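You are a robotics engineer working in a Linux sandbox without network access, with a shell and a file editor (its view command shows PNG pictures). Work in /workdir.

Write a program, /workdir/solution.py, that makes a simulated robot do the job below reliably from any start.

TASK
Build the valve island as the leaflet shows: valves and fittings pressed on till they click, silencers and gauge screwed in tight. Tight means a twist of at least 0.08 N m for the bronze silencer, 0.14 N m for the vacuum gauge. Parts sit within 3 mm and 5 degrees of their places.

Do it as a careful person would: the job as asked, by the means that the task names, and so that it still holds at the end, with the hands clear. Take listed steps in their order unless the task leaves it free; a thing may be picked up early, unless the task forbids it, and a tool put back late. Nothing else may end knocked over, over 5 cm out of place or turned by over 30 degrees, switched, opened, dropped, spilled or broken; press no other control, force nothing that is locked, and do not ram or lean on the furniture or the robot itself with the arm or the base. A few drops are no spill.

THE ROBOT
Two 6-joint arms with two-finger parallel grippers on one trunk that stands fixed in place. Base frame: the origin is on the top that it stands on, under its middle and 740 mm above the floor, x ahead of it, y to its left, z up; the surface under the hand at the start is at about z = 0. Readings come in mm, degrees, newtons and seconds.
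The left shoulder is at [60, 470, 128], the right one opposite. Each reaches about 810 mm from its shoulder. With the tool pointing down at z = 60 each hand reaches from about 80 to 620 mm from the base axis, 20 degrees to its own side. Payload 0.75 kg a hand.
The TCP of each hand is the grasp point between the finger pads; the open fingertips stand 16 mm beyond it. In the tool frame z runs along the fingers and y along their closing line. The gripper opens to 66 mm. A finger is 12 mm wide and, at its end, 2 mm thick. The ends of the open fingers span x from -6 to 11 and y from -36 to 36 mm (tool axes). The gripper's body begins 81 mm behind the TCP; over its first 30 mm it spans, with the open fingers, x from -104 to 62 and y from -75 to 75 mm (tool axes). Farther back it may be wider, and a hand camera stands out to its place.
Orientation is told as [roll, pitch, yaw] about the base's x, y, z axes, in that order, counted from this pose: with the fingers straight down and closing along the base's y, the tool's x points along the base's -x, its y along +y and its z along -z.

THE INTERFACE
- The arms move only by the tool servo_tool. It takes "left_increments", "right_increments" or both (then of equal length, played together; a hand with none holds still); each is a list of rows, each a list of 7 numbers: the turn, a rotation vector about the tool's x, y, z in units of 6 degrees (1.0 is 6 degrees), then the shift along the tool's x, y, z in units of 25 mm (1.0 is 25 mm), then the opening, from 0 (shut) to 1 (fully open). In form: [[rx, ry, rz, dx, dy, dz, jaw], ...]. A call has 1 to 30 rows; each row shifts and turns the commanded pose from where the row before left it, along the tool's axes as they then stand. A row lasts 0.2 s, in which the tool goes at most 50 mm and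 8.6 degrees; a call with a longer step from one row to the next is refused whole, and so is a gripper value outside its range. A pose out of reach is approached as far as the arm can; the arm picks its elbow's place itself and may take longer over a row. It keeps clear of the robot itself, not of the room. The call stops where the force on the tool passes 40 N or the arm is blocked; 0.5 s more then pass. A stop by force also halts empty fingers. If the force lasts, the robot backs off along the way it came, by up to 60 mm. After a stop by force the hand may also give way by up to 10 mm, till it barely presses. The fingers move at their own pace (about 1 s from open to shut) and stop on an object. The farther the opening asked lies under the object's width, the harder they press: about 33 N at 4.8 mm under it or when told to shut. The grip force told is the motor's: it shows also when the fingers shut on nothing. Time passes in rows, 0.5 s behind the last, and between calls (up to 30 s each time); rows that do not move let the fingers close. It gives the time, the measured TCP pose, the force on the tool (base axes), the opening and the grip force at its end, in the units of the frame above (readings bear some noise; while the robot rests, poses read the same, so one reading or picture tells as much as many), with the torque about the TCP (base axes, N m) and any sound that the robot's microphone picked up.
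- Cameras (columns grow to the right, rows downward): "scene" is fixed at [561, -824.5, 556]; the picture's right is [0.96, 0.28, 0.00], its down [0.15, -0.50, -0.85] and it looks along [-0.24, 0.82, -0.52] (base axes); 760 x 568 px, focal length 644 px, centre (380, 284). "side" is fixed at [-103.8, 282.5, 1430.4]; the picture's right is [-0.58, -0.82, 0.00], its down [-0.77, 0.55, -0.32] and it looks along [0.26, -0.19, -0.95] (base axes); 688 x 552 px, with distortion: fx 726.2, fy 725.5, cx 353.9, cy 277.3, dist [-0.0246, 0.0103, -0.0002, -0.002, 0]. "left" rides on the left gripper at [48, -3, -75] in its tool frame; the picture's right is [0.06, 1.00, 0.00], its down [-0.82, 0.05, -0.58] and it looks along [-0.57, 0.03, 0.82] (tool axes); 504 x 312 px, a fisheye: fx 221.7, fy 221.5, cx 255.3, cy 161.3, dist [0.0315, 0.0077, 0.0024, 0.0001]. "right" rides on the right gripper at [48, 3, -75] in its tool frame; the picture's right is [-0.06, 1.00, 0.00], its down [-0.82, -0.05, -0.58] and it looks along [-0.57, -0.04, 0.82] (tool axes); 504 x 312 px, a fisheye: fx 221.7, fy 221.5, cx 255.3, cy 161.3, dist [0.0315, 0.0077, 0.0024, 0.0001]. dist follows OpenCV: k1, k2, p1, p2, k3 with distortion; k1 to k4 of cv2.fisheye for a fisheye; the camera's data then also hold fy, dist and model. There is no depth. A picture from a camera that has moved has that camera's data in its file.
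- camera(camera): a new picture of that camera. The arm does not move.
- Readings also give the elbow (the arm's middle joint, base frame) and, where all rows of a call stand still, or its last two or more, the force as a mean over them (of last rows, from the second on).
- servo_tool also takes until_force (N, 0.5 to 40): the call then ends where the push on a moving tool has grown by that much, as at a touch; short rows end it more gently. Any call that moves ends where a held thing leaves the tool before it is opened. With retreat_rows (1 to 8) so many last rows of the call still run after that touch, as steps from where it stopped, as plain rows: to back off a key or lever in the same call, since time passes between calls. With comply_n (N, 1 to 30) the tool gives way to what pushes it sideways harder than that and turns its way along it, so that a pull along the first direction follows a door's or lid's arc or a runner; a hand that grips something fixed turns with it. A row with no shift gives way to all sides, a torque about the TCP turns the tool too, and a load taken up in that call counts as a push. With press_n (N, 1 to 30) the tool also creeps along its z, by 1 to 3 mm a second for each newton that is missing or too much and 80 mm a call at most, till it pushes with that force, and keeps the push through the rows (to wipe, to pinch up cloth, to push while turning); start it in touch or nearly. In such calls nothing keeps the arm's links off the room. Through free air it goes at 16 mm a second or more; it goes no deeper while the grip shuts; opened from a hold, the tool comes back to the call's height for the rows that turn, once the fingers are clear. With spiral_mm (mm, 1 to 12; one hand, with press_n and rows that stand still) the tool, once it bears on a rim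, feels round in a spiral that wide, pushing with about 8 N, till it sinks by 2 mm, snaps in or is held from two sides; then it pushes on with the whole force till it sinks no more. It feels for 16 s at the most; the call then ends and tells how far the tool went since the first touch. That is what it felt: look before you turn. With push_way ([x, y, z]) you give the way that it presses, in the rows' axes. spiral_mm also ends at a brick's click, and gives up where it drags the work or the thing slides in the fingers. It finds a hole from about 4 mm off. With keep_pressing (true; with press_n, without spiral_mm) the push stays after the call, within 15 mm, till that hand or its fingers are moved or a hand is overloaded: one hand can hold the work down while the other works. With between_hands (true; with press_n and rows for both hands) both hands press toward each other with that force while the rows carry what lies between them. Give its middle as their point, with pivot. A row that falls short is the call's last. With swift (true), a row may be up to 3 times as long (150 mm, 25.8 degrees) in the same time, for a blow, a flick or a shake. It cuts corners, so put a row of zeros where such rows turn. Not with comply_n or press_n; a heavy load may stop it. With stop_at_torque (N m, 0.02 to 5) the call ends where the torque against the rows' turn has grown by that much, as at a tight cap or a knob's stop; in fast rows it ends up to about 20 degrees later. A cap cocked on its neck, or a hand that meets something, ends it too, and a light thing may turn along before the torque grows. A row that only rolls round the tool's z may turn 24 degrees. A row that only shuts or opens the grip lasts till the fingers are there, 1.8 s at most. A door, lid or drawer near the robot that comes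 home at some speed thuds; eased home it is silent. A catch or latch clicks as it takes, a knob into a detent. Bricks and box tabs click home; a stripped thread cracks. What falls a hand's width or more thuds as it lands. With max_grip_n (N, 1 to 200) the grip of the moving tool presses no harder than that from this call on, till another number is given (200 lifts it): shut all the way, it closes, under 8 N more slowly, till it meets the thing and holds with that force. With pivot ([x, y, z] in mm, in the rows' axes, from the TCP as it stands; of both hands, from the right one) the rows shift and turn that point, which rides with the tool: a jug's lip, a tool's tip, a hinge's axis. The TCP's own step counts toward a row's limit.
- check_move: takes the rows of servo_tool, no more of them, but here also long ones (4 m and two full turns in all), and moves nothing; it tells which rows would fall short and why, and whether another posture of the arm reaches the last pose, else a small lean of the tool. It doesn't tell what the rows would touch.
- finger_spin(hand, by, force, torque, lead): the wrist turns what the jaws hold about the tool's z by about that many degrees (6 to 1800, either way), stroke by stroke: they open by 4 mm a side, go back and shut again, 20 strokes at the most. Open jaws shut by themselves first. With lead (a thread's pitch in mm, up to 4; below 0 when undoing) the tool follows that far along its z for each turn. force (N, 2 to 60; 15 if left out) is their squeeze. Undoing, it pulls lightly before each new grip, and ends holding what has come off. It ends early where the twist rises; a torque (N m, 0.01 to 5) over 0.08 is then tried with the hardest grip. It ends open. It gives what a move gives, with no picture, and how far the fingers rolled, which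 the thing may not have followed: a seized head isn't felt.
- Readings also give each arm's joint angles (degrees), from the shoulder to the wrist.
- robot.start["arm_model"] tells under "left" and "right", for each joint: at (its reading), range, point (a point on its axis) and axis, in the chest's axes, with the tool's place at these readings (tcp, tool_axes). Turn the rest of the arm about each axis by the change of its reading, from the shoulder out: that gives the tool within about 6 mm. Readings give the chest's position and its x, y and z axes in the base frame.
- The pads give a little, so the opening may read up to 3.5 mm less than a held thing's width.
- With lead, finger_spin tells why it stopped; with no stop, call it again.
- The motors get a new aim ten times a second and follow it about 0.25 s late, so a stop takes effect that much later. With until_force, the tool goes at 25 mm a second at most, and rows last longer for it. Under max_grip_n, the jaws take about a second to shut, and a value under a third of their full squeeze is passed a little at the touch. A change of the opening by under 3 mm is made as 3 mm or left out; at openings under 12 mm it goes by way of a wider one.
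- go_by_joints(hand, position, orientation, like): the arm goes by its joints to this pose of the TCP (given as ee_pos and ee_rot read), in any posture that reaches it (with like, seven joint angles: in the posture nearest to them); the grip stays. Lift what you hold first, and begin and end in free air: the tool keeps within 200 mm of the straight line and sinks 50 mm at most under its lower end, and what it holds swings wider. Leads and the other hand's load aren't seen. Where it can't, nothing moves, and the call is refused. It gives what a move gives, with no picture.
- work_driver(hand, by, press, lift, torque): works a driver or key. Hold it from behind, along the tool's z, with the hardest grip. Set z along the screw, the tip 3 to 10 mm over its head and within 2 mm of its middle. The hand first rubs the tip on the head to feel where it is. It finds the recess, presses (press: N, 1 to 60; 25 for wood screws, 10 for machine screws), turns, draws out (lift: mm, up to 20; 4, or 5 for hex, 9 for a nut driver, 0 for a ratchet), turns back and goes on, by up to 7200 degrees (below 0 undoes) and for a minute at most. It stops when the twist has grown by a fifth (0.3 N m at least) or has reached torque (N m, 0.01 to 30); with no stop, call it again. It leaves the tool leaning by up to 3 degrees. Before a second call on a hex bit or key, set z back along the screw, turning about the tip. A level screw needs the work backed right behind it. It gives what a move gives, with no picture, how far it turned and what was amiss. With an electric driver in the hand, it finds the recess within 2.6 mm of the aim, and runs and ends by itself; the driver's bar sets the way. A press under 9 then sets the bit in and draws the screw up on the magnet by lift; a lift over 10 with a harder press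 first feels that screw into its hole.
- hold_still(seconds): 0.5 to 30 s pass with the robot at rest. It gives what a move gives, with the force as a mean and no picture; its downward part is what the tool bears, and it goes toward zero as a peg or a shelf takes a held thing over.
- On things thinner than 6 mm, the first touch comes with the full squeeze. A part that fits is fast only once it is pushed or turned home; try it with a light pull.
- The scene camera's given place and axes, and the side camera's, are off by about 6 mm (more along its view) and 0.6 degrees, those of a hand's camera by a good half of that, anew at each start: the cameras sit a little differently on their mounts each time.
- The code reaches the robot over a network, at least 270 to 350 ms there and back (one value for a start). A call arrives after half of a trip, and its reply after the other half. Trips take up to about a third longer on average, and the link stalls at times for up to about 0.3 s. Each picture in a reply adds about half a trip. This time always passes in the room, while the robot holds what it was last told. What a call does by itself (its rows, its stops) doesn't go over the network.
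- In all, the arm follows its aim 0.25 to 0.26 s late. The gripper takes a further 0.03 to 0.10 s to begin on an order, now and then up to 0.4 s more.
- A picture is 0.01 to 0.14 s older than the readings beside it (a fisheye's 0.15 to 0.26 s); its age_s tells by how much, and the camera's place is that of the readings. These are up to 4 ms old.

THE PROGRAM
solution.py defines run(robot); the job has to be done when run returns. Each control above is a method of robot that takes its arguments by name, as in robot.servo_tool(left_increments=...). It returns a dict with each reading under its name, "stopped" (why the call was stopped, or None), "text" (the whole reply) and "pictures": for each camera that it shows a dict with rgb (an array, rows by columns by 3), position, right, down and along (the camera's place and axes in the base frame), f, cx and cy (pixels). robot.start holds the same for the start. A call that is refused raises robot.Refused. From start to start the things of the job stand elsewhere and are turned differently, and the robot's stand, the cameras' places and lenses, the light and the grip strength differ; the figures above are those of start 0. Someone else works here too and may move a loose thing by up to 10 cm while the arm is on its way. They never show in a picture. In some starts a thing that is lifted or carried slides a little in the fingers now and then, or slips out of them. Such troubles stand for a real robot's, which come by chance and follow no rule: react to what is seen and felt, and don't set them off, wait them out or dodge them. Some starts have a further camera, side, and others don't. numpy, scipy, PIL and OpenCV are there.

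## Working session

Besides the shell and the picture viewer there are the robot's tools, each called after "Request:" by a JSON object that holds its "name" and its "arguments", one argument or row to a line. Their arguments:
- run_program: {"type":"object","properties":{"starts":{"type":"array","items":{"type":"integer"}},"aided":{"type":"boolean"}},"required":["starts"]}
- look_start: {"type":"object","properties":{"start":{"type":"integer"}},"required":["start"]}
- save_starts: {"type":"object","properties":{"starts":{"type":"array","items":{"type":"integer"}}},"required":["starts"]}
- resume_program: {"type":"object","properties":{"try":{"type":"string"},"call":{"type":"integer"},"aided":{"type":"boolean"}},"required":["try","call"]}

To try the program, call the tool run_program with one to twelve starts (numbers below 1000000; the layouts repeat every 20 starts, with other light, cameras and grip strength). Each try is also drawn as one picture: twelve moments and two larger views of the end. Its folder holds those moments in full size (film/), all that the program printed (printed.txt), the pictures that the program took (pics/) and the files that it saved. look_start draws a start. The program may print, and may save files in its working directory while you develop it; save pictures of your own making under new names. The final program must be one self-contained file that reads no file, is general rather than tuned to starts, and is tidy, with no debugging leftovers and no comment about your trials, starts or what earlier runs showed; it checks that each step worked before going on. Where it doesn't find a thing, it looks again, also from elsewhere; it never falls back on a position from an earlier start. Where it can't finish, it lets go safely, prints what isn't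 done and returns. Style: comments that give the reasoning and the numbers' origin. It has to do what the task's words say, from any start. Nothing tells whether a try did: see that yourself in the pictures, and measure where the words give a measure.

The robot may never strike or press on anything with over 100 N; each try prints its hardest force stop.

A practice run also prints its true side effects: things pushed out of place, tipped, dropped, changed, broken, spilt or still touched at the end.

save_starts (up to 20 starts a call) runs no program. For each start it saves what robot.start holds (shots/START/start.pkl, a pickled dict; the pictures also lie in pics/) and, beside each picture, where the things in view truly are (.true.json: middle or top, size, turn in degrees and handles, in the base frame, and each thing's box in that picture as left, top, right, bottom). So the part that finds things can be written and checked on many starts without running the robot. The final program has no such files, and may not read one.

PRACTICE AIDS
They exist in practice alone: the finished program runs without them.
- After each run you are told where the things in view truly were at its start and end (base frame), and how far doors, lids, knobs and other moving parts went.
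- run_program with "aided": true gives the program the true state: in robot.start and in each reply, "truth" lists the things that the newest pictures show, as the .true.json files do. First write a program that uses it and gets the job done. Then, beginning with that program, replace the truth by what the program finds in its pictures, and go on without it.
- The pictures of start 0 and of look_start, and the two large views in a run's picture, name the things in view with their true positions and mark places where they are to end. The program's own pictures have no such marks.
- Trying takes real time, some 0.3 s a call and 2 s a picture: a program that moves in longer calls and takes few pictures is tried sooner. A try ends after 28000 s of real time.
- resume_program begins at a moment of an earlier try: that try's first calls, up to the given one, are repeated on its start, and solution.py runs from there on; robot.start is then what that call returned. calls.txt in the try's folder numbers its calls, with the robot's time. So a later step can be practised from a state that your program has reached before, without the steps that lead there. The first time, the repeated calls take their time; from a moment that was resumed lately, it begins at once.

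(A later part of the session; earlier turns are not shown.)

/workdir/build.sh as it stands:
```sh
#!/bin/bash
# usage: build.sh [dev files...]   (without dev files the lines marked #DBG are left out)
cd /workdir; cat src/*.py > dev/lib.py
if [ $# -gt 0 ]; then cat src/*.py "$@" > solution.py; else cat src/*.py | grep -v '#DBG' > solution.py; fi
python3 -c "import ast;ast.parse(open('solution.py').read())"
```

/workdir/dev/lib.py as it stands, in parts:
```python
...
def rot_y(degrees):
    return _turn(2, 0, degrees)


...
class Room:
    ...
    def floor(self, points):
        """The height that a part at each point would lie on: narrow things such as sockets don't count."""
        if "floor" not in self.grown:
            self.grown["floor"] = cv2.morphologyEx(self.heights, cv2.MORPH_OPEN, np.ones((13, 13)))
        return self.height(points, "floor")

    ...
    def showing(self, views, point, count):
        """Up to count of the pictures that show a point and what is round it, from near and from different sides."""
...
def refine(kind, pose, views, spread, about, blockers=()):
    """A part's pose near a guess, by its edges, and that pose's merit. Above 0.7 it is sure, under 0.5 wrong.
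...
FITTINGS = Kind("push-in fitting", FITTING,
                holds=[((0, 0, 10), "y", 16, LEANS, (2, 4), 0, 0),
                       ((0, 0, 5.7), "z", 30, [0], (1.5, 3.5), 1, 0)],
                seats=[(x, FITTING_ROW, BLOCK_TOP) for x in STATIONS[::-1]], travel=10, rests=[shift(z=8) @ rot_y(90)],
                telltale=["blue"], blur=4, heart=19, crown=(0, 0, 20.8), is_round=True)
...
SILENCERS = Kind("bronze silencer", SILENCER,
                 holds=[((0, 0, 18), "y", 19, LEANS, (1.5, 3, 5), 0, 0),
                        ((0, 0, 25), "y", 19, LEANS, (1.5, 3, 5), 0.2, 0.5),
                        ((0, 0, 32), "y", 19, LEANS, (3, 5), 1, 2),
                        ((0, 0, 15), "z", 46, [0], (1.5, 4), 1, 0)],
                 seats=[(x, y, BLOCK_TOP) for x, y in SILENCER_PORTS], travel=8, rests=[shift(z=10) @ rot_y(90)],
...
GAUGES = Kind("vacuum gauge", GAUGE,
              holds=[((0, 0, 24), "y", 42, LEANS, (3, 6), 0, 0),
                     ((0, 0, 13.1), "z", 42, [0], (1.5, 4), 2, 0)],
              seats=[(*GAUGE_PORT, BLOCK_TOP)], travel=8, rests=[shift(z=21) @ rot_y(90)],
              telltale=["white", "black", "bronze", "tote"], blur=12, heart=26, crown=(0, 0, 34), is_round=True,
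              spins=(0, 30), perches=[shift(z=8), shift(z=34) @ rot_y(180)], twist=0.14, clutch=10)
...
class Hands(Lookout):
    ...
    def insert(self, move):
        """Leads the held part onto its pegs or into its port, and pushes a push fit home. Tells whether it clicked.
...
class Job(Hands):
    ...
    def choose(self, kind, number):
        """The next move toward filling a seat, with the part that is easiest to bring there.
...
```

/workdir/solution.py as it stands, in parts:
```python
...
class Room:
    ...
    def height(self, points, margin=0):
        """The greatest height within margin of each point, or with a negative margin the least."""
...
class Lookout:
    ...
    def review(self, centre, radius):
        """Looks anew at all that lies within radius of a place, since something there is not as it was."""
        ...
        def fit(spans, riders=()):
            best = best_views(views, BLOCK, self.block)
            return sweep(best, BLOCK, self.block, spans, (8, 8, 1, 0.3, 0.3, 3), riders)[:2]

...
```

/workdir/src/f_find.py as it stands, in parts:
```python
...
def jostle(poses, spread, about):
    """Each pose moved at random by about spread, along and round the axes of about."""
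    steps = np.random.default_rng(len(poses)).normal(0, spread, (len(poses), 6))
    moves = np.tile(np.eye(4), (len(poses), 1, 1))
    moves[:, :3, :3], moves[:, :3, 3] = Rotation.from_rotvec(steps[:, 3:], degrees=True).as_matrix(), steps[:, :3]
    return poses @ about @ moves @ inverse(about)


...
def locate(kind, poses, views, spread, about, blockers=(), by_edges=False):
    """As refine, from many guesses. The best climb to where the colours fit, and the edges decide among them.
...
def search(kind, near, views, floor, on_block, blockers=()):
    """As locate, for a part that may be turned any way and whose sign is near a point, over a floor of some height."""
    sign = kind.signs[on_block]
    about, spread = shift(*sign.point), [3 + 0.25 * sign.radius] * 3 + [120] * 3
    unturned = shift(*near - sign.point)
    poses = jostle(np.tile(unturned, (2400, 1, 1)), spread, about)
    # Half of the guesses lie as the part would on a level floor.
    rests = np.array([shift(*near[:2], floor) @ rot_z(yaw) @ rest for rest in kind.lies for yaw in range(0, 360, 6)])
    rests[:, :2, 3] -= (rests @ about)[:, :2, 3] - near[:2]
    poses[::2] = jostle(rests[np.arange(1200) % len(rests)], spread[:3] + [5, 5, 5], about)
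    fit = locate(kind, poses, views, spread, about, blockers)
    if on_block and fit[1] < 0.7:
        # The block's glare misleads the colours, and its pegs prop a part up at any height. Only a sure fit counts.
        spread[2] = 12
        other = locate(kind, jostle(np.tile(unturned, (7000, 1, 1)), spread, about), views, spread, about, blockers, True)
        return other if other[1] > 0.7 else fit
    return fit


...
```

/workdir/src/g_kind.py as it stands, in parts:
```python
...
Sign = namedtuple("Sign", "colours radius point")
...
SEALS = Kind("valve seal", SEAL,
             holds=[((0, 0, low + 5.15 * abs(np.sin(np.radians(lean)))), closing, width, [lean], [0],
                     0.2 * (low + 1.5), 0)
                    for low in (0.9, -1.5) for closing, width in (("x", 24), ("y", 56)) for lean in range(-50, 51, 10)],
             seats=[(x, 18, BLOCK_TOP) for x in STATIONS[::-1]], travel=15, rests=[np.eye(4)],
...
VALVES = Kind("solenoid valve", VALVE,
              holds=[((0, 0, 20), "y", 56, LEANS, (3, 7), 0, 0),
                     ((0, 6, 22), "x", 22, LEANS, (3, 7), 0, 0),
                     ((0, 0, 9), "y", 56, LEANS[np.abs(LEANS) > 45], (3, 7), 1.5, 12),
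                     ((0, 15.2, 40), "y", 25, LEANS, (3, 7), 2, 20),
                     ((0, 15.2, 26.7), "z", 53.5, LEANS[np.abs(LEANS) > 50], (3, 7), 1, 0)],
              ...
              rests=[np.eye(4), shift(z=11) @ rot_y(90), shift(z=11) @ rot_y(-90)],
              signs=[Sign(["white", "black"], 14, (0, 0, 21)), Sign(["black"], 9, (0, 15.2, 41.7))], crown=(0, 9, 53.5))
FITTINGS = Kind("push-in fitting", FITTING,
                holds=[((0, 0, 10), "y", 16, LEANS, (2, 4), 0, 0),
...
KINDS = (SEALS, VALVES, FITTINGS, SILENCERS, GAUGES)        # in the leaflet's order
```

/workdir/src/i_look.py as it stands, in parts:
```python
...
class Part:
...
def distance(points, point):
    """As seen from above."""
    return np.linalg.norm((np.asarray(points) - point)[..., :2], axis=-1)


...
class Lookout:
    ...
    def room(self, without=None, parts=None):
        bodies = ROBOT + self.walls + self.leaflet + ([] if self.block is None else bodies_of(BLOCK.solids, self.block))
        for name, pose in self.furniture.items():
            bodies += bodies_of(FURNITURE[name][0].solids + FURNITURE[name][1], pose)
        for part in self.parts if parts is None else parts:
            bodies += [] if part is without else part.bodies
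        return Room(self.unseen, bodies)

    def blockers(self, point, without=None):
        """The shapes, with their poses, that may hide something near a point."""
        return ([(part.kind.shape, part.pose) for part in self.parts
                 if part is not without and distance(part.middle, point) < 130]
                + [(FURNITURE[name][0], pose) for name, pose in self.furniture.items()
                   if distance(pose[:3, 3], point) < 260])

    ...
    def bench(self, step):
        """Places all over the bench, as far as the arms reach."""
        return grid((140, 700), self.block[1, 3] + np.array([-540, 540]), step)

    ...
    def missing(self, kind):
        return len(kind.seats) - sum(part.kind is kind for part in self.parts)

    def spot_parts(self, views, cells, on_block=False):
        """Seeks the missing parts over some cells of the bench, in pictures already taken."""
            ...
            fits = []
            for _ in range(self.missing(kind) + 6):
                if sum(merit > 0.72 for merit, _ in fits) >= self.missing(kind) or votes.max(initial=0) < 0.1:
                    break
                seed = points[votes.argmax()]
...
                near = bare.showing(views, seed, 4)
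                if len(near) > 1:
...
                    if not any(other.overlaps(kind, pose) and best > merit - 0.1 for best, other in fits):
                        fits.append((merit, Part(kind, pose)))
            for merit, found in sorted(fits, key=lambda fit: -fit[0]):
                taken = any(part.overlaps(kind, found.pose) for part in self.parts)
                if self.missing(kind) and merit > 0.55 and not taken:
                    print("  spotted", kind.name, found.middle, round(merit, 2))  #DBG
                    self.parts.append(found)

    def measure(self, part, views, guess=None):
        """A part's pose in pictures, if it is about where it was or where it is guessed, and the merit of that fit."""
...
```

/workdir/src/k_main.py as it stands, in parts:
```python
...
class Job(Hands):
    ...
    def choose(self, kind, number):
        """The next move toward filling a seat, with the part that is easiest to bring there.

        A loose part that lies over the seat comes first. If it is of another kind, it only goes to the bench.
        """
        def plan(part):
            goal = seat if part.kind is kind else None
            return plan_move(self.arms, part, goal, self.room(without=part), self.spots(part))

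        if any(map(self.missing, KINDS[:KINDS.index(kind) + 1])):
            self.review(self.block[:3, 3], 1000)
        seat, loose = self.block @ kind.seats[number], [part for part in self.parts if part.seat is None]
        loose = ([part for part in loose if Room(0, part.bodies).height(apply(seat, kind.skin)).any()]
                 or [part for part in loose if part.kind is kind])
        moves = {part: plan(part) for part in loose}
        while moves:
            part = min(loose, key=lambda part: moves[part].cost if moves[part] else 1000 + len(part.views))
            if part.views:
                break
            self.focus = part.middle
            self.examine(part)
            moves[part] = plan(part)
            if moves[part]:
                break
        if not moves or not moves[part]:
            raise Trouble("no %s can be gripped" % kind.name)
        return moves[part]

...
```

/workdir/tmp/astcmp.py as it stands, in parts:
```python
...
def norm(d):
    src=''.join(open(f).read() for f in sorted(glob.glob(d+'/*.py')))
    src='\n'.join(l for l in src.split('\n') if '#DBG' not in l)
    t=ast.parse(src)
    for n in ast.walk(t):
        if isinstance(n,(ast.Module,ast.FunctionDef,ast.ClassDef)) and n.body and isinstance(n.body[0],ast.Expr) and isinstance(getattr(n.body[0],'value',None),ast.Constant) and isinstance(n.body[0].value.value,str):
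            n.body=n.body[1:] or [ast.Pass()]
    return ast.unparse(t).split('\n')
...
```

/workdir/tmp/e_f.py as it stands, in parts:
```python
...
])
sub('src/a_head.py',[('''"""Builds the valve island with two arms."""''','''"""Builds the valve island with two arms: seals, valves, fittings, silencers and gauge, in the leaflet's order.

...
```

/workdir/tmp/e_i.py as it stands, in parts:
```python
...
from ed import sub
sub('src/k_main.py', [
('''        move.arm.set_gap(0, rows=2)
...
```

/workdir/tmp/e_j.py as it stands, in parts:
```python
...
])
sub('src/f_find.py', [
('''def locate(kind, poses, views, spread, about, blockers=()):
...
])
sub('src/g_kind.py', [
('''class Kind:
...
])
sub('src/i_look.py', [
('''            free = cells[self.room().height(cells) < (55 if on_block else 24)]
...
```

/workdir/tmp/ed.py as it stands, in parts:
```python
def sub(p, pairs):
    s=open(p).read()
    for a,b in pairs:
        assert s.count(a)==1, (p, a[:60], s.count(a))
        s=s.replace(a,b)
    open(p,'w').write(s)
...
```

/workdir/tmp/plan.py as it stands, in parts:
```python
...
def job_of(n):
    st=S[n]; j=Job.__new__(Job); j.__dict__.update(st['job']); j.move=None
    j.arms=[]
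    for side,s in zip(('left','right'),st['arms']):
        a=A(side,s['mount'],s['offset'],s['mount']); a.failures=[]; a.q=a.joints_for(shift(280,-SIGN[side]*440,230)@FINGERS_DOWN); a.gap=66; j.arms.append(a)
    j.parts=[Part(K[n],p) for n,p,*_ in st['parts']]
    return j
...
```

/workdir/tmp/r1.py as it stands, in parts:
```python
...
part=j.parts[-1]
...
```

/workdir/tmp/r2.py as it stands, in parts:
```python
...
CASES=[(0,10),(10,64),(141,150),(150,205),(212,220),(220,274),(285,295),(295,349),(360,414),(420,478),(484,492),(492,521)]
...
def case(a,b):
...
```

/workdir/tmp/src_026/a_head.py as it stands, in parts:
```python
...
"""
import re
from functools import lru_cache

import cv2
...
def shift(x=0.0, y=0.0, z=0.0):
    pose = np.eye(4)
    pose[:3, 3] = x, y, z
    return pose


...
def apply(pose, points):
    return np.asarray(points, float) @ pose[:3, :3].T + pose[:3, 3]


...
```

```bash
cd /workdir && python - <<'EOF'
import sys; sys.path.insert(0, 'tmp')
from ed import sub
sub('src/a_head.py',[('import re\nfrom functools','import re\nfrom collections import namedtuple\nfrom functools')])
sub('src/i_look.py',[('''                    pose, merit = search(kind, seed, near, bare.floor(seed), on_block, self.blockers(seed) * on_block)
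''','''                    blockers = self.blockers(seed) if on_block else ()
                    pose, merit = search(kind, seed, near, bare.floor(seed), on_block, blockers)
''')])
EOF
./build.sh; cat > tmp/r4.py <<'EOF'
import sys; sys.path.insert(0,'tmp')
from r2 import *
for a,b in CASES[int(sys.argv[1])::2]:
    j,V,T=case(a,b)
    cells=j.bench(4); cells=cells[distance(cells,j.block[:3,3])<190]
    for k in KINDS:
        while k is not VALVES and j.missing(k)>0: j.parts.append(Part(k,shift(0,900)))
    n=len(j.parts); t=time.time()
    print(a,b,'missing',j.missing(VALVES),T,flush=True)
    j.spot_parts(V,cells,True)
    print('      ->',['d%.0f'%min(np.linalg.norm(p.middle-t_) for t_,_ in T) for p in j.parts[n:]],'%.0fs'%(time.time()-t),flush=True)
EOF
(OMP_NUM_THREADS=1 python tmp/r4.py 0 > tmp/o0.txt 2>&1 & OMP_NUM_THREADS=1 python tmp/r4.py 1 > tmp/o1.txt 2>&1; wait); cat tmp/o0.txt tmp/o1.txt; OMP_NUM_THREADS=1 python - <<'EOF'
import sys; sys.path.insert(0,'tmp')
from r1 import *
near=j.room(parts=[]).showing(V,part.middle,4)
pose,merit=j.measure(part,near); print('from in-hand guess',merit,apply(pose,VALVES.middle))
EOF
```

```text
0 10 missing 1 [(array([426. , -58.4,  70. ]), 20)]
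  spotted solenoid valve [426.21 -58.26  69.81] 0.84
      -> ['d0'] 6s
141 150 missing 1 [(array([426. , -62.4,  69. ]), 29)]
  spotted solenoid valve [426.22 -62.35  68.54] 0.8
      -> ['d1'] 5s
212 220 missing 1 [(array([427. , -77.4,  57. ]), 73)]
  spotted solenoid valve [427.38 -77.67  57.43] 0.93
      -> ['d1'] 5s
285 295 missing 2 [(array([429. , -87.4,  62. ]), 47), (array([425. , -41.4,  70. ]), 19)]
  spotted solenoid valve [425.38 -41.17  70.5 ] 0.89
  spotted solenoid valve [429.49 -87.41  61.39] 0.83
      -> ['d1', 'd1'] 15s
360 414 missing 1 [(array([427. , -75.4,  64. ]), 10)]
      -> [] 40s
484 492 missing 2 [(array([430. , -87.4,  62. ]), 43), (array([ 431. , -150.4,   57. ]), 114)]
  spotted solenoid valve [ 431.62 -150.71   57.74] 0.94
  spotted solenoid valve [430.33 -87.73  62.55] 0.79
      -> ['d1', 'd1'] 4s
10 64 missing 1 [(array([426. , -58.4,  70. ]), 20)]
  spotted solenoid valve [426.16 -58.32  69.86] 0.84
      -> ['d0'] 10s
150 205 missing 1 [(array([426. , -62.4,  69. ]), 29)]
  spotted solenoid valve [425.93 -61.8   69.44] 0.85
      -> ['d1'] 21s
220 274 missing 1 [(array([427. , -77.4,  57. ]), 73)]
  spotted solenoid valve [427.52 -77.82  56.62] 0.87
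      -> ['d1'] 8s
295 349 missing 2 [(array([429. , -87.4,  62. ]), 47), (array([425. , -41.4,  70. ]), 19)]
  spotted solenoid valve [428.95 -87.4   61.65] 0.79
      -> ['d0'] 36s
420 478 missing 1 [(array([427. , -75.4,  64. ]), 10)]
      -> [] 37s
492 521 missing 2 [(array([430. , -87.4,  62. ]), 43), (array([ 431. , -150.4,   57. ]), 114)]
  spotted solenoid valve [ 431.25 -149.69   57.12] 0.86
      -> ['d1'] 40s
from in-hand guess 0.8451690904174305 [426.22 -58.27  69.84]
```

```bash
cd /workdir && cat > tmp/r5.py <<'EOF'
import sys; sys.path.insert(0,'tmp')
from r2 import *
import lib
old=lib.search
def s(kind,near,views,floor,ob,bl=()):
    r=old(kind,near,views,floor,ob,bl); print('      seed',near,floor,round(r[1],2),apply(r[0],kind.middle),flush=True); return r
lib.search=s
if sys.argv[1]=='a':
  for a,b in ((360,414),(420,478)):
    j,V,T=case(a,b)
    for lean in (-10,10):
        g=j.block@VALVES.seats[1]@rot_y(lean); g[:3,3]+=T[0][0]-apply(g,VALVES.middle)
        near=j.room(parts=[]).showing(V,apply(g,(0,15.2,41.7)),4)
        p,m=refine(VALVES,g,near,(3,3,3,6,6,6),shift(*VALVES.middle),j.blockers(T[0][0])); print(lean,m,apply(p,VALVES.middle),'coil',apply(p,(0,15.2,41.7)))
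    cells=j.bench(4); cells=cells[distance(cells,j.block[:3,3])<190]
    for k in KINDS:
        while k is not VALVES and j.missing(k)>0: j.parts.append(Part(k,shift(0,900)))
    j.spot_parts(V,cells,True)
else:
  lib.search=old
  for a,b in ((0,10),(212,220),(484,492)):
    j,V,T=case(a,b)
    cells=j.bench(4); cells=cells[distance(cells,j.block[:3,3])<190]
    j.spot_parts(V,cells,True)
    for k in (FITTINGS,SILENCERS,GAUGES):
        gone=[p for p in j.parts if p.kind is k]
        far=max(gone,key=lambda p:distance(p.middle,j.block[:3,3])); j.parts.remove(far)
    print(a,b,'phantoms?',flush=True); t=time.time(); j.spot_parts(V,cells,True); print('%.0fs'%(time.time()-t),flush=True)
EOF
(OMP_NUM_THREADS=1 python tmp/r5.py a > tmp/o0.txt 2>&1 & OMP_NUM_THREADS=1 python tmp/r5.py b > tmp/o1.txt 2>&1; wait); cat tmp/o0.txt tmp/o1.txt
```

```text
-10 0.5154876040761934 [427.63 -76.04  61.28] coil [442.12 -73.46  76.72]
10 0.6816282378385518 [427.44 -75.01  63.44] coil [442.44 -76.56  78.51]
      seed [456.   -72.71  57.  ] 35.0 0.47 [426.02 -42.65  46.9 ]
      seed [464.   -48.71  19.3 ] 7.3 0.41 [433.   -47.24  18.37]
      seed [444.   -96.71  85.  ] 35.0 0.31 [418.53 -73.12  57.12]
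      seed [464.    -4.71  13.3 ] 7.3 0.25 [432.28  12.13  20.63]
      seed [468.   -96.71  19.3 ] 7.3 0.18 [ 450.24 -110.95    0.13]
      seed [432.   -68.71  57.  ] 35.0 0.55 [425.52 -55.43  59.83]
      seed [444.    79.29  13.3 ] 7.3 0.4 [425.16  63.26  31.44]
-10 0.5051198395735133 [427.32 -77.29  63.01] coil [441.95 -73.74  78.12]
10 0.6926101842830478 [427.56 -76.81  64.55] coil [442.23 -78.06  79.97]
      seed [448.   -68.71  57.  ] 35.0 0.39 [418.05 -39.49  48.32]
      seed [416.    79.29  19.3 ] 7.3 0.29 [422.7   57.45  33.52]
      seed [468.   -52.71  13.3 ] 7.3 0.27 [438.17 -22.02  14.76]
      seed [440.    79.29  19.3 ] 7.3 0.35 [412.54  61.83  31.79]
      seed [448.   -92.71  71.  ] 35.0 0.41 [425.16 -66.4   74.1 ]
      seed [380.    87.29  36.  ] 0.0 0.42 [409.48  61.43  31.09]
      seed [416.   103.29  50.  ] 0.0 0.3 [414.77  67.48  45.69]
  spotted solenoid valve [426.21 -58.26  69.81] 0.84
0 10 phantoms?
46s
  spotted solenoid valve [427.38 -77.67  57.43] 0.93
212 220 phantoms?
30s
  spotted solenoid valve [ 431.62 -150.71   57.74] 0.94
  spotted solenoid valve [430.33 -87.73  62.55] 0.79
484 492 phantoms?
46s
```

```bash
cd /workdir && python - <<'EOF'
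import sys; sys.path.insert(0, 'tmp')
from ed import sub
sub('src/f_find.py',[('''        # The block's glare misleads the colours, and its pegs prop a part up at any height. Only a sure fit counts.
        spread[2] = 12
        other = locate(kind, jostle(np.tile(unturned, (7000, 1, 1)), spread, about), views, spread, about, blockers, True)
        return other if other[1] > 0.7 else fit
''','''        # The block's glare misleads the colours, and its pegs may prop a part up at any height and slant.
        spread[2] = 12
        poses = jostle(np.tile(unturned, (7000, 1, 1)), spread, about)
        other = locate(kind, poses, views, spread, about, blockers, by_edges=True)
        if other[1] > max(fit[1], 0.65):        # false peaks reach 0.6
            return other
''')])
sub('src/k_main.py',[('''        if any(map(self.missing, KINDS[:KINDS.index(kind) + 1])):
            self.review(self.block[:3, 3], 1000)
''','''        # A missing part is sought all over the bench, and once more on the block, where it would be in the way.
        for radius in (1000, 150):
            if any(map(self.missing, KINDS[:KINDS.index(kind) + 1])):
                self.review(self.block[:3, 3], radius)
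''')])
sub('src/g_kind.py',[('''              signs=[Sign(["white", "black"], 14, (0, 0, 21)), Sign(["black"], 9, (0, 15.2, 41.7))], crown=(0, 9, 53.5))''',
'''              signs=[Sign(["white", "black"], 14, (0, 0, 21)), Sign(["black"], 9, (0, 15.2, 41.7))],
              crown=(0, 9, 53.5))''')])
EOF
./build.sh; awk 'length>120{print FILENAME": "FNR": "length}' solution.py; echo "CAP[0]=1500" > dev/cap.py; ./build.sh dev/dbg.py dev/e22.py dev/resume.py dev/e31.py dev/cap.py
```

```text
(no output)
```

Request:
{"name": "resume_program", "arguments": {
  "try": "026_start95",
  "call": 494,
  "aided": true
}}

```text
start 95: the program ran to its end; ended at 1241 s after 171 calls; force stops 0; side effects: none; picture: runs/031_start95/film.png
truly, at the start (base frame, mm): manifold block middle [412.0, -75.0, 25.0], turned -88.0 degrees; valve seal middle [430.0, 333.0, 18.0], turned -90.0 degrees; valve seal middle [430.0, 277.0, 18.0], turned -90.0 degrees; valve seal middle [430.0, 221.0, 18.0], turned -90.0 degrees; valve seal middle [430.0, 165.0, 18.0], turned -90.0 degrees; solenoid valve middle [466.0, -326.0, 19.0], turned -39.0 degrees; push-in fitting middle [351.0, 381.0, 10.0], turned 72.0 degrees; solenoid valve middle [239.0, -469.0, 19.0], turned 180.0 degrees; push-in fitting middle [376.0, 332.0, 16.0], turned -55.0 degrees; solenoid valve middle [287.0, -296.0, 19.0], turned -53.0 degrees; push-in fitting middle [244.0, 241.0, 16.0], turned 93.0 degrees; solenoid valve middle [495.0, -390.0, 19.0], turned 28.0 degrees; push-in fitting middle [539.0, 252.0, 8.0], turned -131.0 degrees; bronze silencer middle [263.0, -352.0, 18.0], turned -14.0 degrees; bronze silencer middle [355.0, -292.0, 18.0], turned -27.0 degrees; vacuum gauge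 middle [372.0, -479.0, 29.0], turned 106.0 degrees
truly, at the end (base frame, mm): manifold block middle [412.0, -75.0, 25.0], turned -88.0 degrees; valve seal middle [433.0, -141.0, 37.0], turned -88.0 degrees; valve seal middle [428.0, -9.0, 37.0], turned 91.0 degrees; valve seal middle [430.0, -52.0, 37.0], turned -89.0 degrees; valve seal middle [432.0, -96.0, 37.0], turned -88.0 degrees; solenoid valve middle [429.0, -53.0, 66.0], turned -88.0 degrees; push-in fitting middle [351.0, 381.0, 10.0], turned 69.0 degrees; solenoid valve middle [428.0, -8.0, 66.0], turned -87.0 degrees; push-in fitting middle [376.0, 331.0, 16.0], turned -55.0 degrees; solenoid valve middle [287.0, -296.0, 19.0], turned -54.0 degrees; push-in fitting middle [244.0, 241.0, 16.0], turned 97.0 degrees; solenoid valve middle [431.0, -96.0, 66.0], turned -88.0 degrees; push-in fitting middle [539.0, 252.0, 8.0], turned -131.0 degrees; bronze silencer middle [263.0, -352.0, 18.0], turned -14.0 degrees; bronze silencer middle [355.0, -292.0, 18.0], turned -27.0 degrees; vacuum gauge middle [372.0, -479.0, 29.0], turned 106.0 degrees
```

```bash
cd /workdir; grep -v "lower\|funnel\|push \|\[call" runs/031_start95/printed.txt | cut -c1-200 | head -90
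```

```text
dropped [('valve seal', array([423.24, 222.76,  17.45])), ('valve seal', array([422.58, 279.05,  18.28])), ('valve seal', array([421.96, 335.06,  18.17])), ('valve seal', array([424.05, 166.91,  18.19
held off seat [19.27 -1.11 -5.08 -0.52 -0.4   0.94] gap 34.7 headroom [-5.11]
    follow block 0.59 [ 0.15 -0.17 -0.33  0.32 -0.08 -0.16]
[('solenoid valve', array([ 491.22, -388.09,   19.44]), None), ('solenoid valve', array([ 284.02, -293.31,   19.49]), None), ('solenoid valve', array([423.46,  -5.91,  65.75]), 0), ('solenoid valve', 
    examine solenoid valve 0.87 [426.34 -58.61  70.  ] 1.0
MOVE solenoid valve 1 right seat cost 5.6 56.0 66.0 leans [19.  0.] t 1027.6
    hover 0.84 1.5
    shut 55.8 56.0 [-0.38  0.08 -0.82]
    in hand 0.66 [-2.31 -0.21  1.26] tilt 3.7 55.8
    in hand 0.9 [-0.22  0.17  0.36] tilt 0.6 55.4
    block 0.74 [ 0.1  -0.45  0.19 -0.08 -0.02 -0.05]
      heard snap in ['bear', 'push', 'insert'] 1087.7
    block 0.75 [ 0.07 -0.39  0.12 -0.07 -0.01 -0.05]
    on seat solenoid valve 1 0.98 [-0.41  0.6  -0.41  0.91  0.57 -0.03]
    TRUE glance [429.0, -53.0, 66.0] tilt 1
PRESS solenoid valve 1 right cost 1.1 lean 10 t 1093.1
    block 0.7 [ 0.3  -0.52  0.03 -0.11 -0.04 -0.15]
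    on seat solenoid valve 2 0.84 [-0.55  0.35 -0.12  0.46  0.6   0.46]
    TRUE inspect [429.0, -53.0, 66.0] tilt 0
    examine solenoid valve 0.97 [ 491.59 -387.45   19.75] 1.1
      near right tray 0.74 [ 1.03 -0.02  1.13]
MOVE solenoid valve 2 right seat cost 12.7 56.0 65.0 leans [41. 50.] t 1141.8
    hover 0.92 1.4
    shut 55.4 56.0 [-0.81 -0.16 -1.48]
    in hand 0.78 [-0.55 -0.15  1.14] tilt 2.0 55.4
    in hand 0.89 [ 0.62  0.01 -0.7 ] tilt 0.7 55.4
      block wide 0.55 0.54 [ 0.56  0.1   0.16  0.04  0.05 -0.04]
    block 0.55 [ 0.55  0.13  0.16  0.05  0.05 -0.03]
      heard snap in ['bear', 'push', 'insert'] 1194.3
    block 0.75 [ 0.38  0.28 -0.11 -0.11  0.03 -0.02]
    on seat solenoid valve 1 0.86 [0.05 0.21 0.67 0.42 0.41 0.37]
    TRUE glance [432.0, -96.0, 67.0] tilt 1
PRESS solenoid valve 2 right cost 0.5 lean 0 t 1199.8
    block 0.68 [-0.19 -0.77 -0.   -0.08 -0.1  -0.01]
    on seat solenoid valve 2 0.91 [-0.11  0.22  0.32  0.06 -0.24  0.56]
    TRUE inspect [431.0, -96.0, 66.0] tilt 0
The valve island is built.
cpu 42.367792675 clock 1240.7
                                                                                                                                                                                                        
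```

```bash
cd /workdir && ./build.sh && cat > tmp/r6.py <<'EOF'
import sys; sys.path.insert(0,'tmp')
from plan import *
j=job_of(21)
# seals seated; a fitting lies across valve seat 0, a silencer over fitting port 0
for i,p in enumerate([p for p in j.parts if p.kind is SEALS]): p.seat=i; p.pose=j.block@SEALS.seats[i]
j.examine=lambda part: setattr(part,'views',[1])
m=j.choose(VALVES,0); print('plain', m.part.kind.name, m.to_seat, round(m.cost,1))
f=next(p for p in j.parts if p.kind is FITTINGS); f.pose=j.block@VALVES.seats[0]@shift(-4,0,8)@rot_y(90)
m=j.choose(VALVES,0); print('fitting on seat', m.part.kind.name, m.to_seat, round(m.cost,1), m.goal[:3,3])
m=j.choose(VALVES,1); print('other seat', m.part.kind.name, m.to_seat, round(m.cost,1))
f.pose=j.block@FITTINGS.seats[0]@shift(3,0,8)@rot_y(90)
m=j.choose(FITTINGS,0); print('own port', m.part is f, m.to_seat, round(m.cost,1))
EOF
(OMP_NUM_THREADS=1 python tmp/r6.py > tmp/o0.txt 2>&1; OMP_NUM_THREADS=1 timeout 500 python tmp/plan.py 0 4 9 21 22 23 24 25 26 27 >> tmp/o0.txt 2>&1 & OMP_NUM_THREADS=1 timeout 500 python tmp/plan.py 28 29 30 31 32 33 34 36 37 38 39 > tmp/o1.txt 2>&1; wait); cut -c1-260 tmp/o0.txt tmp/o1.txt
```

```text
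plain solenoid valve True 11.1
fitting on seat push-in fitting False 7.0 [240.   0.   8.]
other seat solenoid valve True 8.8
own port True True 10.0
0 45s v0R 14(40/50) v1R 15(40/50) v2R 14(49/50) v3R* 16(9/0) v3R 11(40/50) f0L 10(39/50) f1L 10(41/50) f2L 10(31/50) f3L* 16(15/10) f3R 10(40/50) s0L 10(41/50) s1R 10(42/50) g0R* 15(2/0) g0R 10(40/50)
      route (14, 18, 4, 20) 20 20 1
      route (14, 18, 4, 20) 0 0 1
      route (14, 18, 20, 20) 0 20 1
4 58s v0R* 16(2/0) v0R 11(50/40) v1R 13(40/50) v2R 13(40/50) v3R* 16(9/0) v3R 11(40/50) f0L 10(39/50) f1L 10(41/50) f2L 15(42/50) f3L* 15(2/0) f3L 10(40/50) s0R* 16(12/10) s0L 10(40/50) s1R 13(41/50) g0R 5(1/0)
      route (14, 18, 4, 20) 0 70 0
      route (14, 18, 4, 20) 70 20 0
9 57s v0R* 10(2/0) v0L 5(0/0) v1R 11(50/40) v2R 10(45/40) v3R* 19(11/10) v3R 12(40/50) f0L 11(39/50) f1L* 19(11/10) f1R 12(40/50) f2L* 21(16/30) f2R 12(40/50) f3L* 23(20/10) f3L 12(40/50) s0R* 18(13/30) s0L 12(40/50) s1R* 19(18/20) s1L 12(40/50) g0R 5(0/0)
      route (14, 18, 4, 20) 0 0 0
      route (14, 18, 4, 20) 20 40 0
21 63s v0R 11(28/50) v1R 13(42/50) v2R 11(42/50) v3R* 17(23/30) v3R 10(40/50) f0L 11(37/50) f1L 14(40/50) f2L* 16(14/10) f2L 10(40/50) f3L* 18(15/0) f3L 10(40/50) s0R* 16(14/10) s0L 10(40/50) s1R* 16(1/0) s1L 10(40/50) g0R 5(1/0)
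      route (14, 18, 4, 20) 40 70 0
      route (14, 18, 4, 20) 110 40 0
      route (14, 18, 4, 20) 40 70 0
      route (14, 18, 4, 20) 40 20 0
      route (14, 18, 4, 20) 20 70 0
      route (14, 18, 4, 20) 40 70 0
22 59s v0R 10(40/50) v1R 13(40/50) v2R 13(40/50) v3R 18(40/50) f0L 10(36/50) f1L 10(42/50) f2L 13(38/50) f3L* 28(21/20) f3L 12(40/50) s0R* 21(15/0) s0L 12(40/50) s1R* 30(7/10) s1L 12(40/50) g0R 5(8/10)
      route (14, 18, 4, 20) 40 20 0
      route (14, 18, 4, 20) 70 20 0
      route (14, 18, 4, 20) 20 70 0
      route (14, 18, 4, 20) 70 20 0
      route (14, 18, 4, 20) 40 40 0
      route (14, 18, 4, 20) 110 110 0
23 49s v0R 11(45/50) v1R 12(39/50) v2R 11(45/50) v3R* 18(8/20) v3R 11(40/50) f0L 10(37/50) f1L 13(53/50) f2L* 27(25/20) f2L 12(40/50) f3L* 28(15/0) f3R 12(40/50) s0R 13(41/50) s1R* 19(15/0) s1L 12(40/50) g0R 5(2/0)
      route (14, 18, 20, 20) 20 20 1
24 62s v0R* 16(0/0) v0R 11(50/40) v1R 13(40/50) v2R 11(39/50) v3R* 16(8/0) v3R 11(40/50) f0L 10(40/50) f1L 10(39/50) f2L* 15(2/0) f2L 10(40/50) f3L* 15(0/0) f3R 10(40/50) s0R 16(41/50) s1R 14(44/50) g0R 5(1/0)
25 68s v0R 14(39/50) v1R* 18(14/20) v1R 12(40/50) v2R* 16(11/0) v2R 11(40/50) v3R* 19(26/20) v3R 11(40/50) f0L 10(40/50) f1L* 21(24/20) f1L 10(40/50) f2L* 24(15/0) f2L 10(40/50) f3L* 25(18/10) f3L 10(40/50) s0R 13(42/50) s1R* 33(8/10) s1R 12(40/50) g0R 5(2/0)
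      route (14, 18, 4, 20) 40 40 0
      route (14, 18, 4, 20) 40 40 0
28 53s v0R 9(38/50) v1R* 17(12/10) v1R 12(40/50) v2R 14(30/60) v3R* 18(9/10) v3R 13(40/50) f0L 10(41/50) f1L 11(41/50) f2L 14(30/60) f3L* 18(2/0) f3R 11(40/50) s0R* 16(3/0) s0L 11(40/50) s1R* 15(2/0) s1R 10(40/50) g0R 7(9/10)
      route (14, 18, 4, 20) 0 70 0
      route (14, 18, 4, 20) 110 20 0
29 56s v0R* 10(1/0) v0L 5(0/0) v1R 10(44/40) v2R 10(40/50) v3R* 20(20/20) v3R 12(40/50) f0L 12(41/50) f1L* 19(9/10) f1R 12(40/50) f2L* 20(9/20) f2L 12(40/50) f3L* 23(20/10) f3L 12(40/50) s0R* 18(12/30) s0L 12(40/50) s1R* 19(14/20) s1L 12(40/50) g0R 5(1/0)
30 53s v0R 13(51/40) v1R* 17(1/0) v1R 12(40/50) v2R* 17(10/0) v2R 10(40/50) v3R 19(51/50) f0L 11(39/50) f1L 13(29/60) f2L 17(41/50) f3L* 18(20/20) f3L 11(40/50) s0R* 18(15/0) s0L 11(40/50) s1R 16(41/50) g0R 5(2/0)
31 54s v0R 12(39/50) v1R 12(51/40) v2R 16(38/50) v3R* 16(9/0) v3R 11(40/50) f0L 10(40/50) f1L 12(42/50) f2L 15(36/50) f3L 24(41/50) s0R 14(42/50) s1R 13(43/50) g0R 5(2/0)
      route (14, 18, 20, 20) 40 20 1
      route (14, 18, 20, 20) 0 20 1
32 55s v0R 17(52/40) v1R 14(32/50) v2R 17(23/60) v3R* 18(10/10) v3R 11(40/50) f0L 9(37/50) f1L 10(43/40) f2L 14(37/60) f3L* 16(1/0) f3L 10(40/50) s0R 12(42/50) s1R* 37(8/10) s1L 10(40/50) g0R 5(17/20)
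      route (14, 18, 4, 20) 20 0 1
      route (14, 18, 4, 20) 20 20 1
      route (14, 18, 20, 20) 0 0 1
33 62s v0R 12(40/50) v1R* 16(0/0) v1R 11(50/40) v2R* 18(19/20) v2R 10(40/50) v3R* 18(10/10) v3R 10(40/50) f0L 10(43/50) f1L 11(40/50) f2L* 15(0/0) f2L 10(40/50) f3L* 17(24/10) f3L 10(40/50) s0R 12(24/50) s1R 13(45/50) g0R 6(10/10)
      route (14, 18, 4, 20) 20 70 0
      route (14, 18, 4, 20) 160 40 0
      route (14, 18, 4, 20) 40 110 0
      route (14, 18, 4, 20) 70 20 0
      route (14, 18, 4, 20) 20 40 0
      route (14, 18, 4, 20) 40 40 0
34 46s v0R 9(32/50) v1R 11(38/50) v2R 11(38/50) v3R 12(41/50) f0L 10(38/50) f1L 14(39/50) f2L 10(40/50) f3L 17(41/50) s0R* 19(2/15) s0L 12(40/50) s1R* 26(30/15) s1L 12(40/50) g0R 5(1/0)
36 43s v0R 11(40/50) v1R 11(40/50) v2R 11(40/50) v3R 11(41/50) f0L 9(36/50) f1R 12(40/50) f2L* 15(1/0) f2L 10(40/50) f3L* 15(1/0) f3L 10(40/50) s0R* 16(9/10) s0L 10(40/50) s1R* 18(30/0) s1L 10(40/50) g0R 5(1/0)
      route (14, 18, 20, 20) 20 20 1
      route (14, 18, 4, 20) 70 70 0
      route (14, 18, 4, 20) 70 70 0
      route (14, 18, 4, 20) 20 40 0
      route (14, 18, 4, 20) 70 160 0
37 62s v0R 12(40/50) v1R* 19(12/10) v1R 14(50/40) v2R* 19(13/0) v2R 13(40/50) v3R* 20(1/0) v3R 13(40/50) f0L* 15(0/0) f0L 10(40/50) f1L* 17(24/10) f1R 10(40/50) f2L* 19(15/0) f2R 10(40/50) f3L* 26(15/15) f3L 12(40/50) s0L 15(30/60) s1R 12(15/50) g0R 5(10/10)
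```

```bash
cd /workdir && ./build.sh && grep -c "DBG" solution.py; awk 'length>120{print FNR": "length}' solution.py; python -c "import solution" && cp solution.py tmp/solution_032.py && rm -rf tmp/src_032 && cp -r src tmp/src_032; diff tmp/solution_026.py solution.py | grep '^>' | cut -c1-130
```

```text
0
> from collections import namedtuple
> def edge_strength(maps, pixels, along):
>     """What edge maps hold at some pixels for edges that run along the given ways."""
>     way = np.round(np.arctan2(along[..., 0], -along[..., 1]) / np.pi * 8).astype(int) % 8
>     pixels = (pixels + 0.5).astype(int)
>     return maps[way, pixels[..., 1].clip(0, maps.shape[1] - 1), pixels[..., 0].clip(0, maps.shape[2] - 1)]
> 
> 
> def edge_match(shape, poses, view, maps):
>     """For each pose, the mean strength of a picture's edges where the shape's own would show."""
>     some, local = slice(None, None, len(shape.points) // 120 + 1), np.float32(inverse(view.camera) @ poses)
>     points, tangents, *faces = (np.float32(rows[some]) @ local[:, :3, :3].transpose(0, 2, 1)
>                                 for rows in (shape.points, shape.tangents, shape.face_a, shape.face_b))
>     points += local[:, None, :3, 3]
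>     a, b = ((points * face).sum(2) < 0 for face in faces)
>     shown, pixels = np.where(shape.flat[some], b, (a != b) | (a & b & shape.crease[some])), view.pixels(points)
>     return (shown * edge_strength(maps, pixels, view.pixels(points + tangents) - pixels)).sum(1) / shown.sum(1).clip(1)
> 
> 
>             row += edge_strength(maps, view.pixels(np.float32(points) + moves), along).sum(1)
> def locate(kind, poses, views, spread, about, blockers=(), by_edges=False):
>     """As refine, from many guesses. The best climb to where the colours fit, and the edges decide among them.
> 
>     With by_edges, these count in the climb too. They have more false peaks, so more guesses set out.
>     """
>     def score(poses):
>         edges = [edge_match(kind.shape, poses, view, each) for view, each in zip(views, maps)]
>         return colour_match(kind, poses, views) + 0.5 * sum(edges) / max(len(edges), 1)
> 
>     maps = [edge_maps(view) for view in views if by_edges]
>     counts = (48, 36, 27, 20, 15, 11, 8, 8, 8) if by_edges else range(14, 5, -1)
>     poses = poses[np.argsort(-score(poses))[:counts[0]]]
>     for stage, count in enumerate(counts[1:]):
>         scores = score(tried.reshape(-1, 4, 4)).reshape(-1, 24)
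>         poses = tried[np.arange(len(poses)), scores.argmax(1)][np.argsort(-scores.max(1))[:count]]
> def search(kind, near, views, floor, on_block, blockers=()):
>     """As locate, for a part that may be turned any way and whose sign is near a point, over a floor of some height."""
>     sign = kind.signs[on_block]
>     about, spread = shift(*sign.point), [3 + 0.25 * sign.radius] * 3 + [120] * 3
>     unturned = shift(*near - sign.point)
>     poses = jostle(np.tile(unturned, (2400, 1, 1)), spread, about)
>     rests[:, :2, 3] -= (rests @ about)[:, :2, 3] - near[:2]
>     poses[::2] = jostle(rests[np.arange(1200) % len(rests)], spread[:3] + [5, 5, 5], about)
>     fit = locate(kind, poses, views, spread, about, blockers)
>     if on_block and fit[1] < 0.7:
>         # The block's glare misleads the colours, and its pegs may prop a part up at any height and slant.
>         spread[2] = 12
>         poses = jostle(np.tile(unturned, (7000, 1, 1)), spread, about)
>         other = locate(kind, poses, views, spread, about, blockers, by_edges=True)
>         if other[1] > max(fit[1], 0.65):        # false peaks reach 0.6
>             return other
>     return fit
> # Colours that cover some mm round a point of a part.
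> Sign = namedtuple("Sign", "colours radius point")
> 
> 
>     It is spotted by the first of its signs; on the block, whose glare passes for white, by the last.
>     def __init__(self, name, shape, holds, seats, travel, rests, signs, crown, is_round=False, twins=(np.eye(4),),
>                  spins=(0,), perches=(), squeeze=200, drop=0.0, twist=0.0, clutch=0):
>         self.signs = {False: signs[0], True: signs[-1]}
>              signs=[Sign(["seal"], 12, (0, 0, 2))], crown=(0, 0, 3.7), squeeze=12, drop=3.0,
> # When a part is pushed, it swivels in a grip that is high up, and a grip that is low down slides off its foot.
>                      ((0, 0, 9), "y", 56, LEANS[np.abs(LEANS) > 45], (3, 7), 1.5, 12),
>               signs=[Sign(["white", "black"], 14, (0, 0, 21)), Sign(["black"], 9, (0, 15.2, 41.7))],
>               crown=(0, 9, 53.5))
>                 signs=[Sign(["blue"], 4, (0, 0, 19))], crown=(0, 0, 20.8), is_round=True)
>                  signs=[Sign(["bronze", "brass"], 8, (0, 0, 18))], crown=(0, 0, 37.8), is_round=True,
>               signs=[Sign(["white", "black", "bronze", "tote"], 12, (0, 0, 26)),
>                      Sign(["black", "bronze", "tote"], 12, (0, 0, 24))], crown=(0, 0, 34), is_round=True,
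>     @property
>     def bodies(self):
>         return bodies_of(self.kind.shape.solids, self.pose)
> 
>             bodies += [] if part is without else part.bodies
>             sign, free = kind.signs[on_block], cells[self.room().height(cells) < (55 if on_block else 24)]
>             # How high over its floor a part's sign may be. On the block, a valve may stand on the pegs' tips.
>             heights = (6, 12, 22, 36, 50)[:5 if on_block and kind is VALVES else 3]
>             points = np.vstack([free + np.outer(bare.floor(free) + height, UP) for height in heights])
>             spotted = [body for part in self.parts for body in part.bodies]
>             votes = colour_votes(sign.colours, sign.radius, points, views, known + spotted)
>                 votes[distance(points, seed) < 2.2 * sign.radius + 4] = 0
>                     blockers = self.blockers(seed) if on_block else ()
>                     pose, merit = search(kind, seed, near, bare.floor(seed), on_block, blockers)
>             bare = self.room(parts=[])
>             on_block = bool(bare.floor(apply(guess, kind.middle)) > BLOCK_TOP - 1)
>             near = apply(guess, kind.signs[on_block].point)
>             fits.append(search(kind, near, views, bare.floor(near), on_block, blockers))
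>         """The next move toward filling a seat, with the part that is easiest to bring there.
> 
>         A loose part that lies over the seat comes first. If it is of another kind, it only goes to the bench.
>         """
>             goal = seat if part.kind is kind else None
>             return plan_move(self.arms, part, goal, self.room(without=part), self.spots(part))
>         # A missing part is sought all over the bench, and once more on the block, where it would be in the way.
>         for radius in (1000, 150):
>             if any(map(self.missing, KINDS[:KINDS.index(kind) + 1])):
>                 self.review(self.block[:3, 3], radius)
>         seat, loose = self.block @ kind.seats[number], [part for part in self.parts if part.seat is None]
>         loose = ([part for part in loose if Room(0, part.bodies).height(apply(seat, kind.skin)).any()]
>                  or [part for part in loose if part.kind is kind])
>         arm, room = move.arm, self.room(without=move.part)
>         arm.set_gap(0, rows=2)
>             self.focus = apply(arm.tool, FINGERTIP)
>             # Where the part was low, it is still there, and the fingers may have shut on what is under it.
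>             if room.headroom(arm.tool, move.load, 0)[0] < 12:
>                 self.let_go(move)
>                 return
>             if arm.gap < 1.5:
>                 self.move = None
>                 self.parts.remove(move.part)
>                 return
>         self.withdraw(arm, move.load, room)
```

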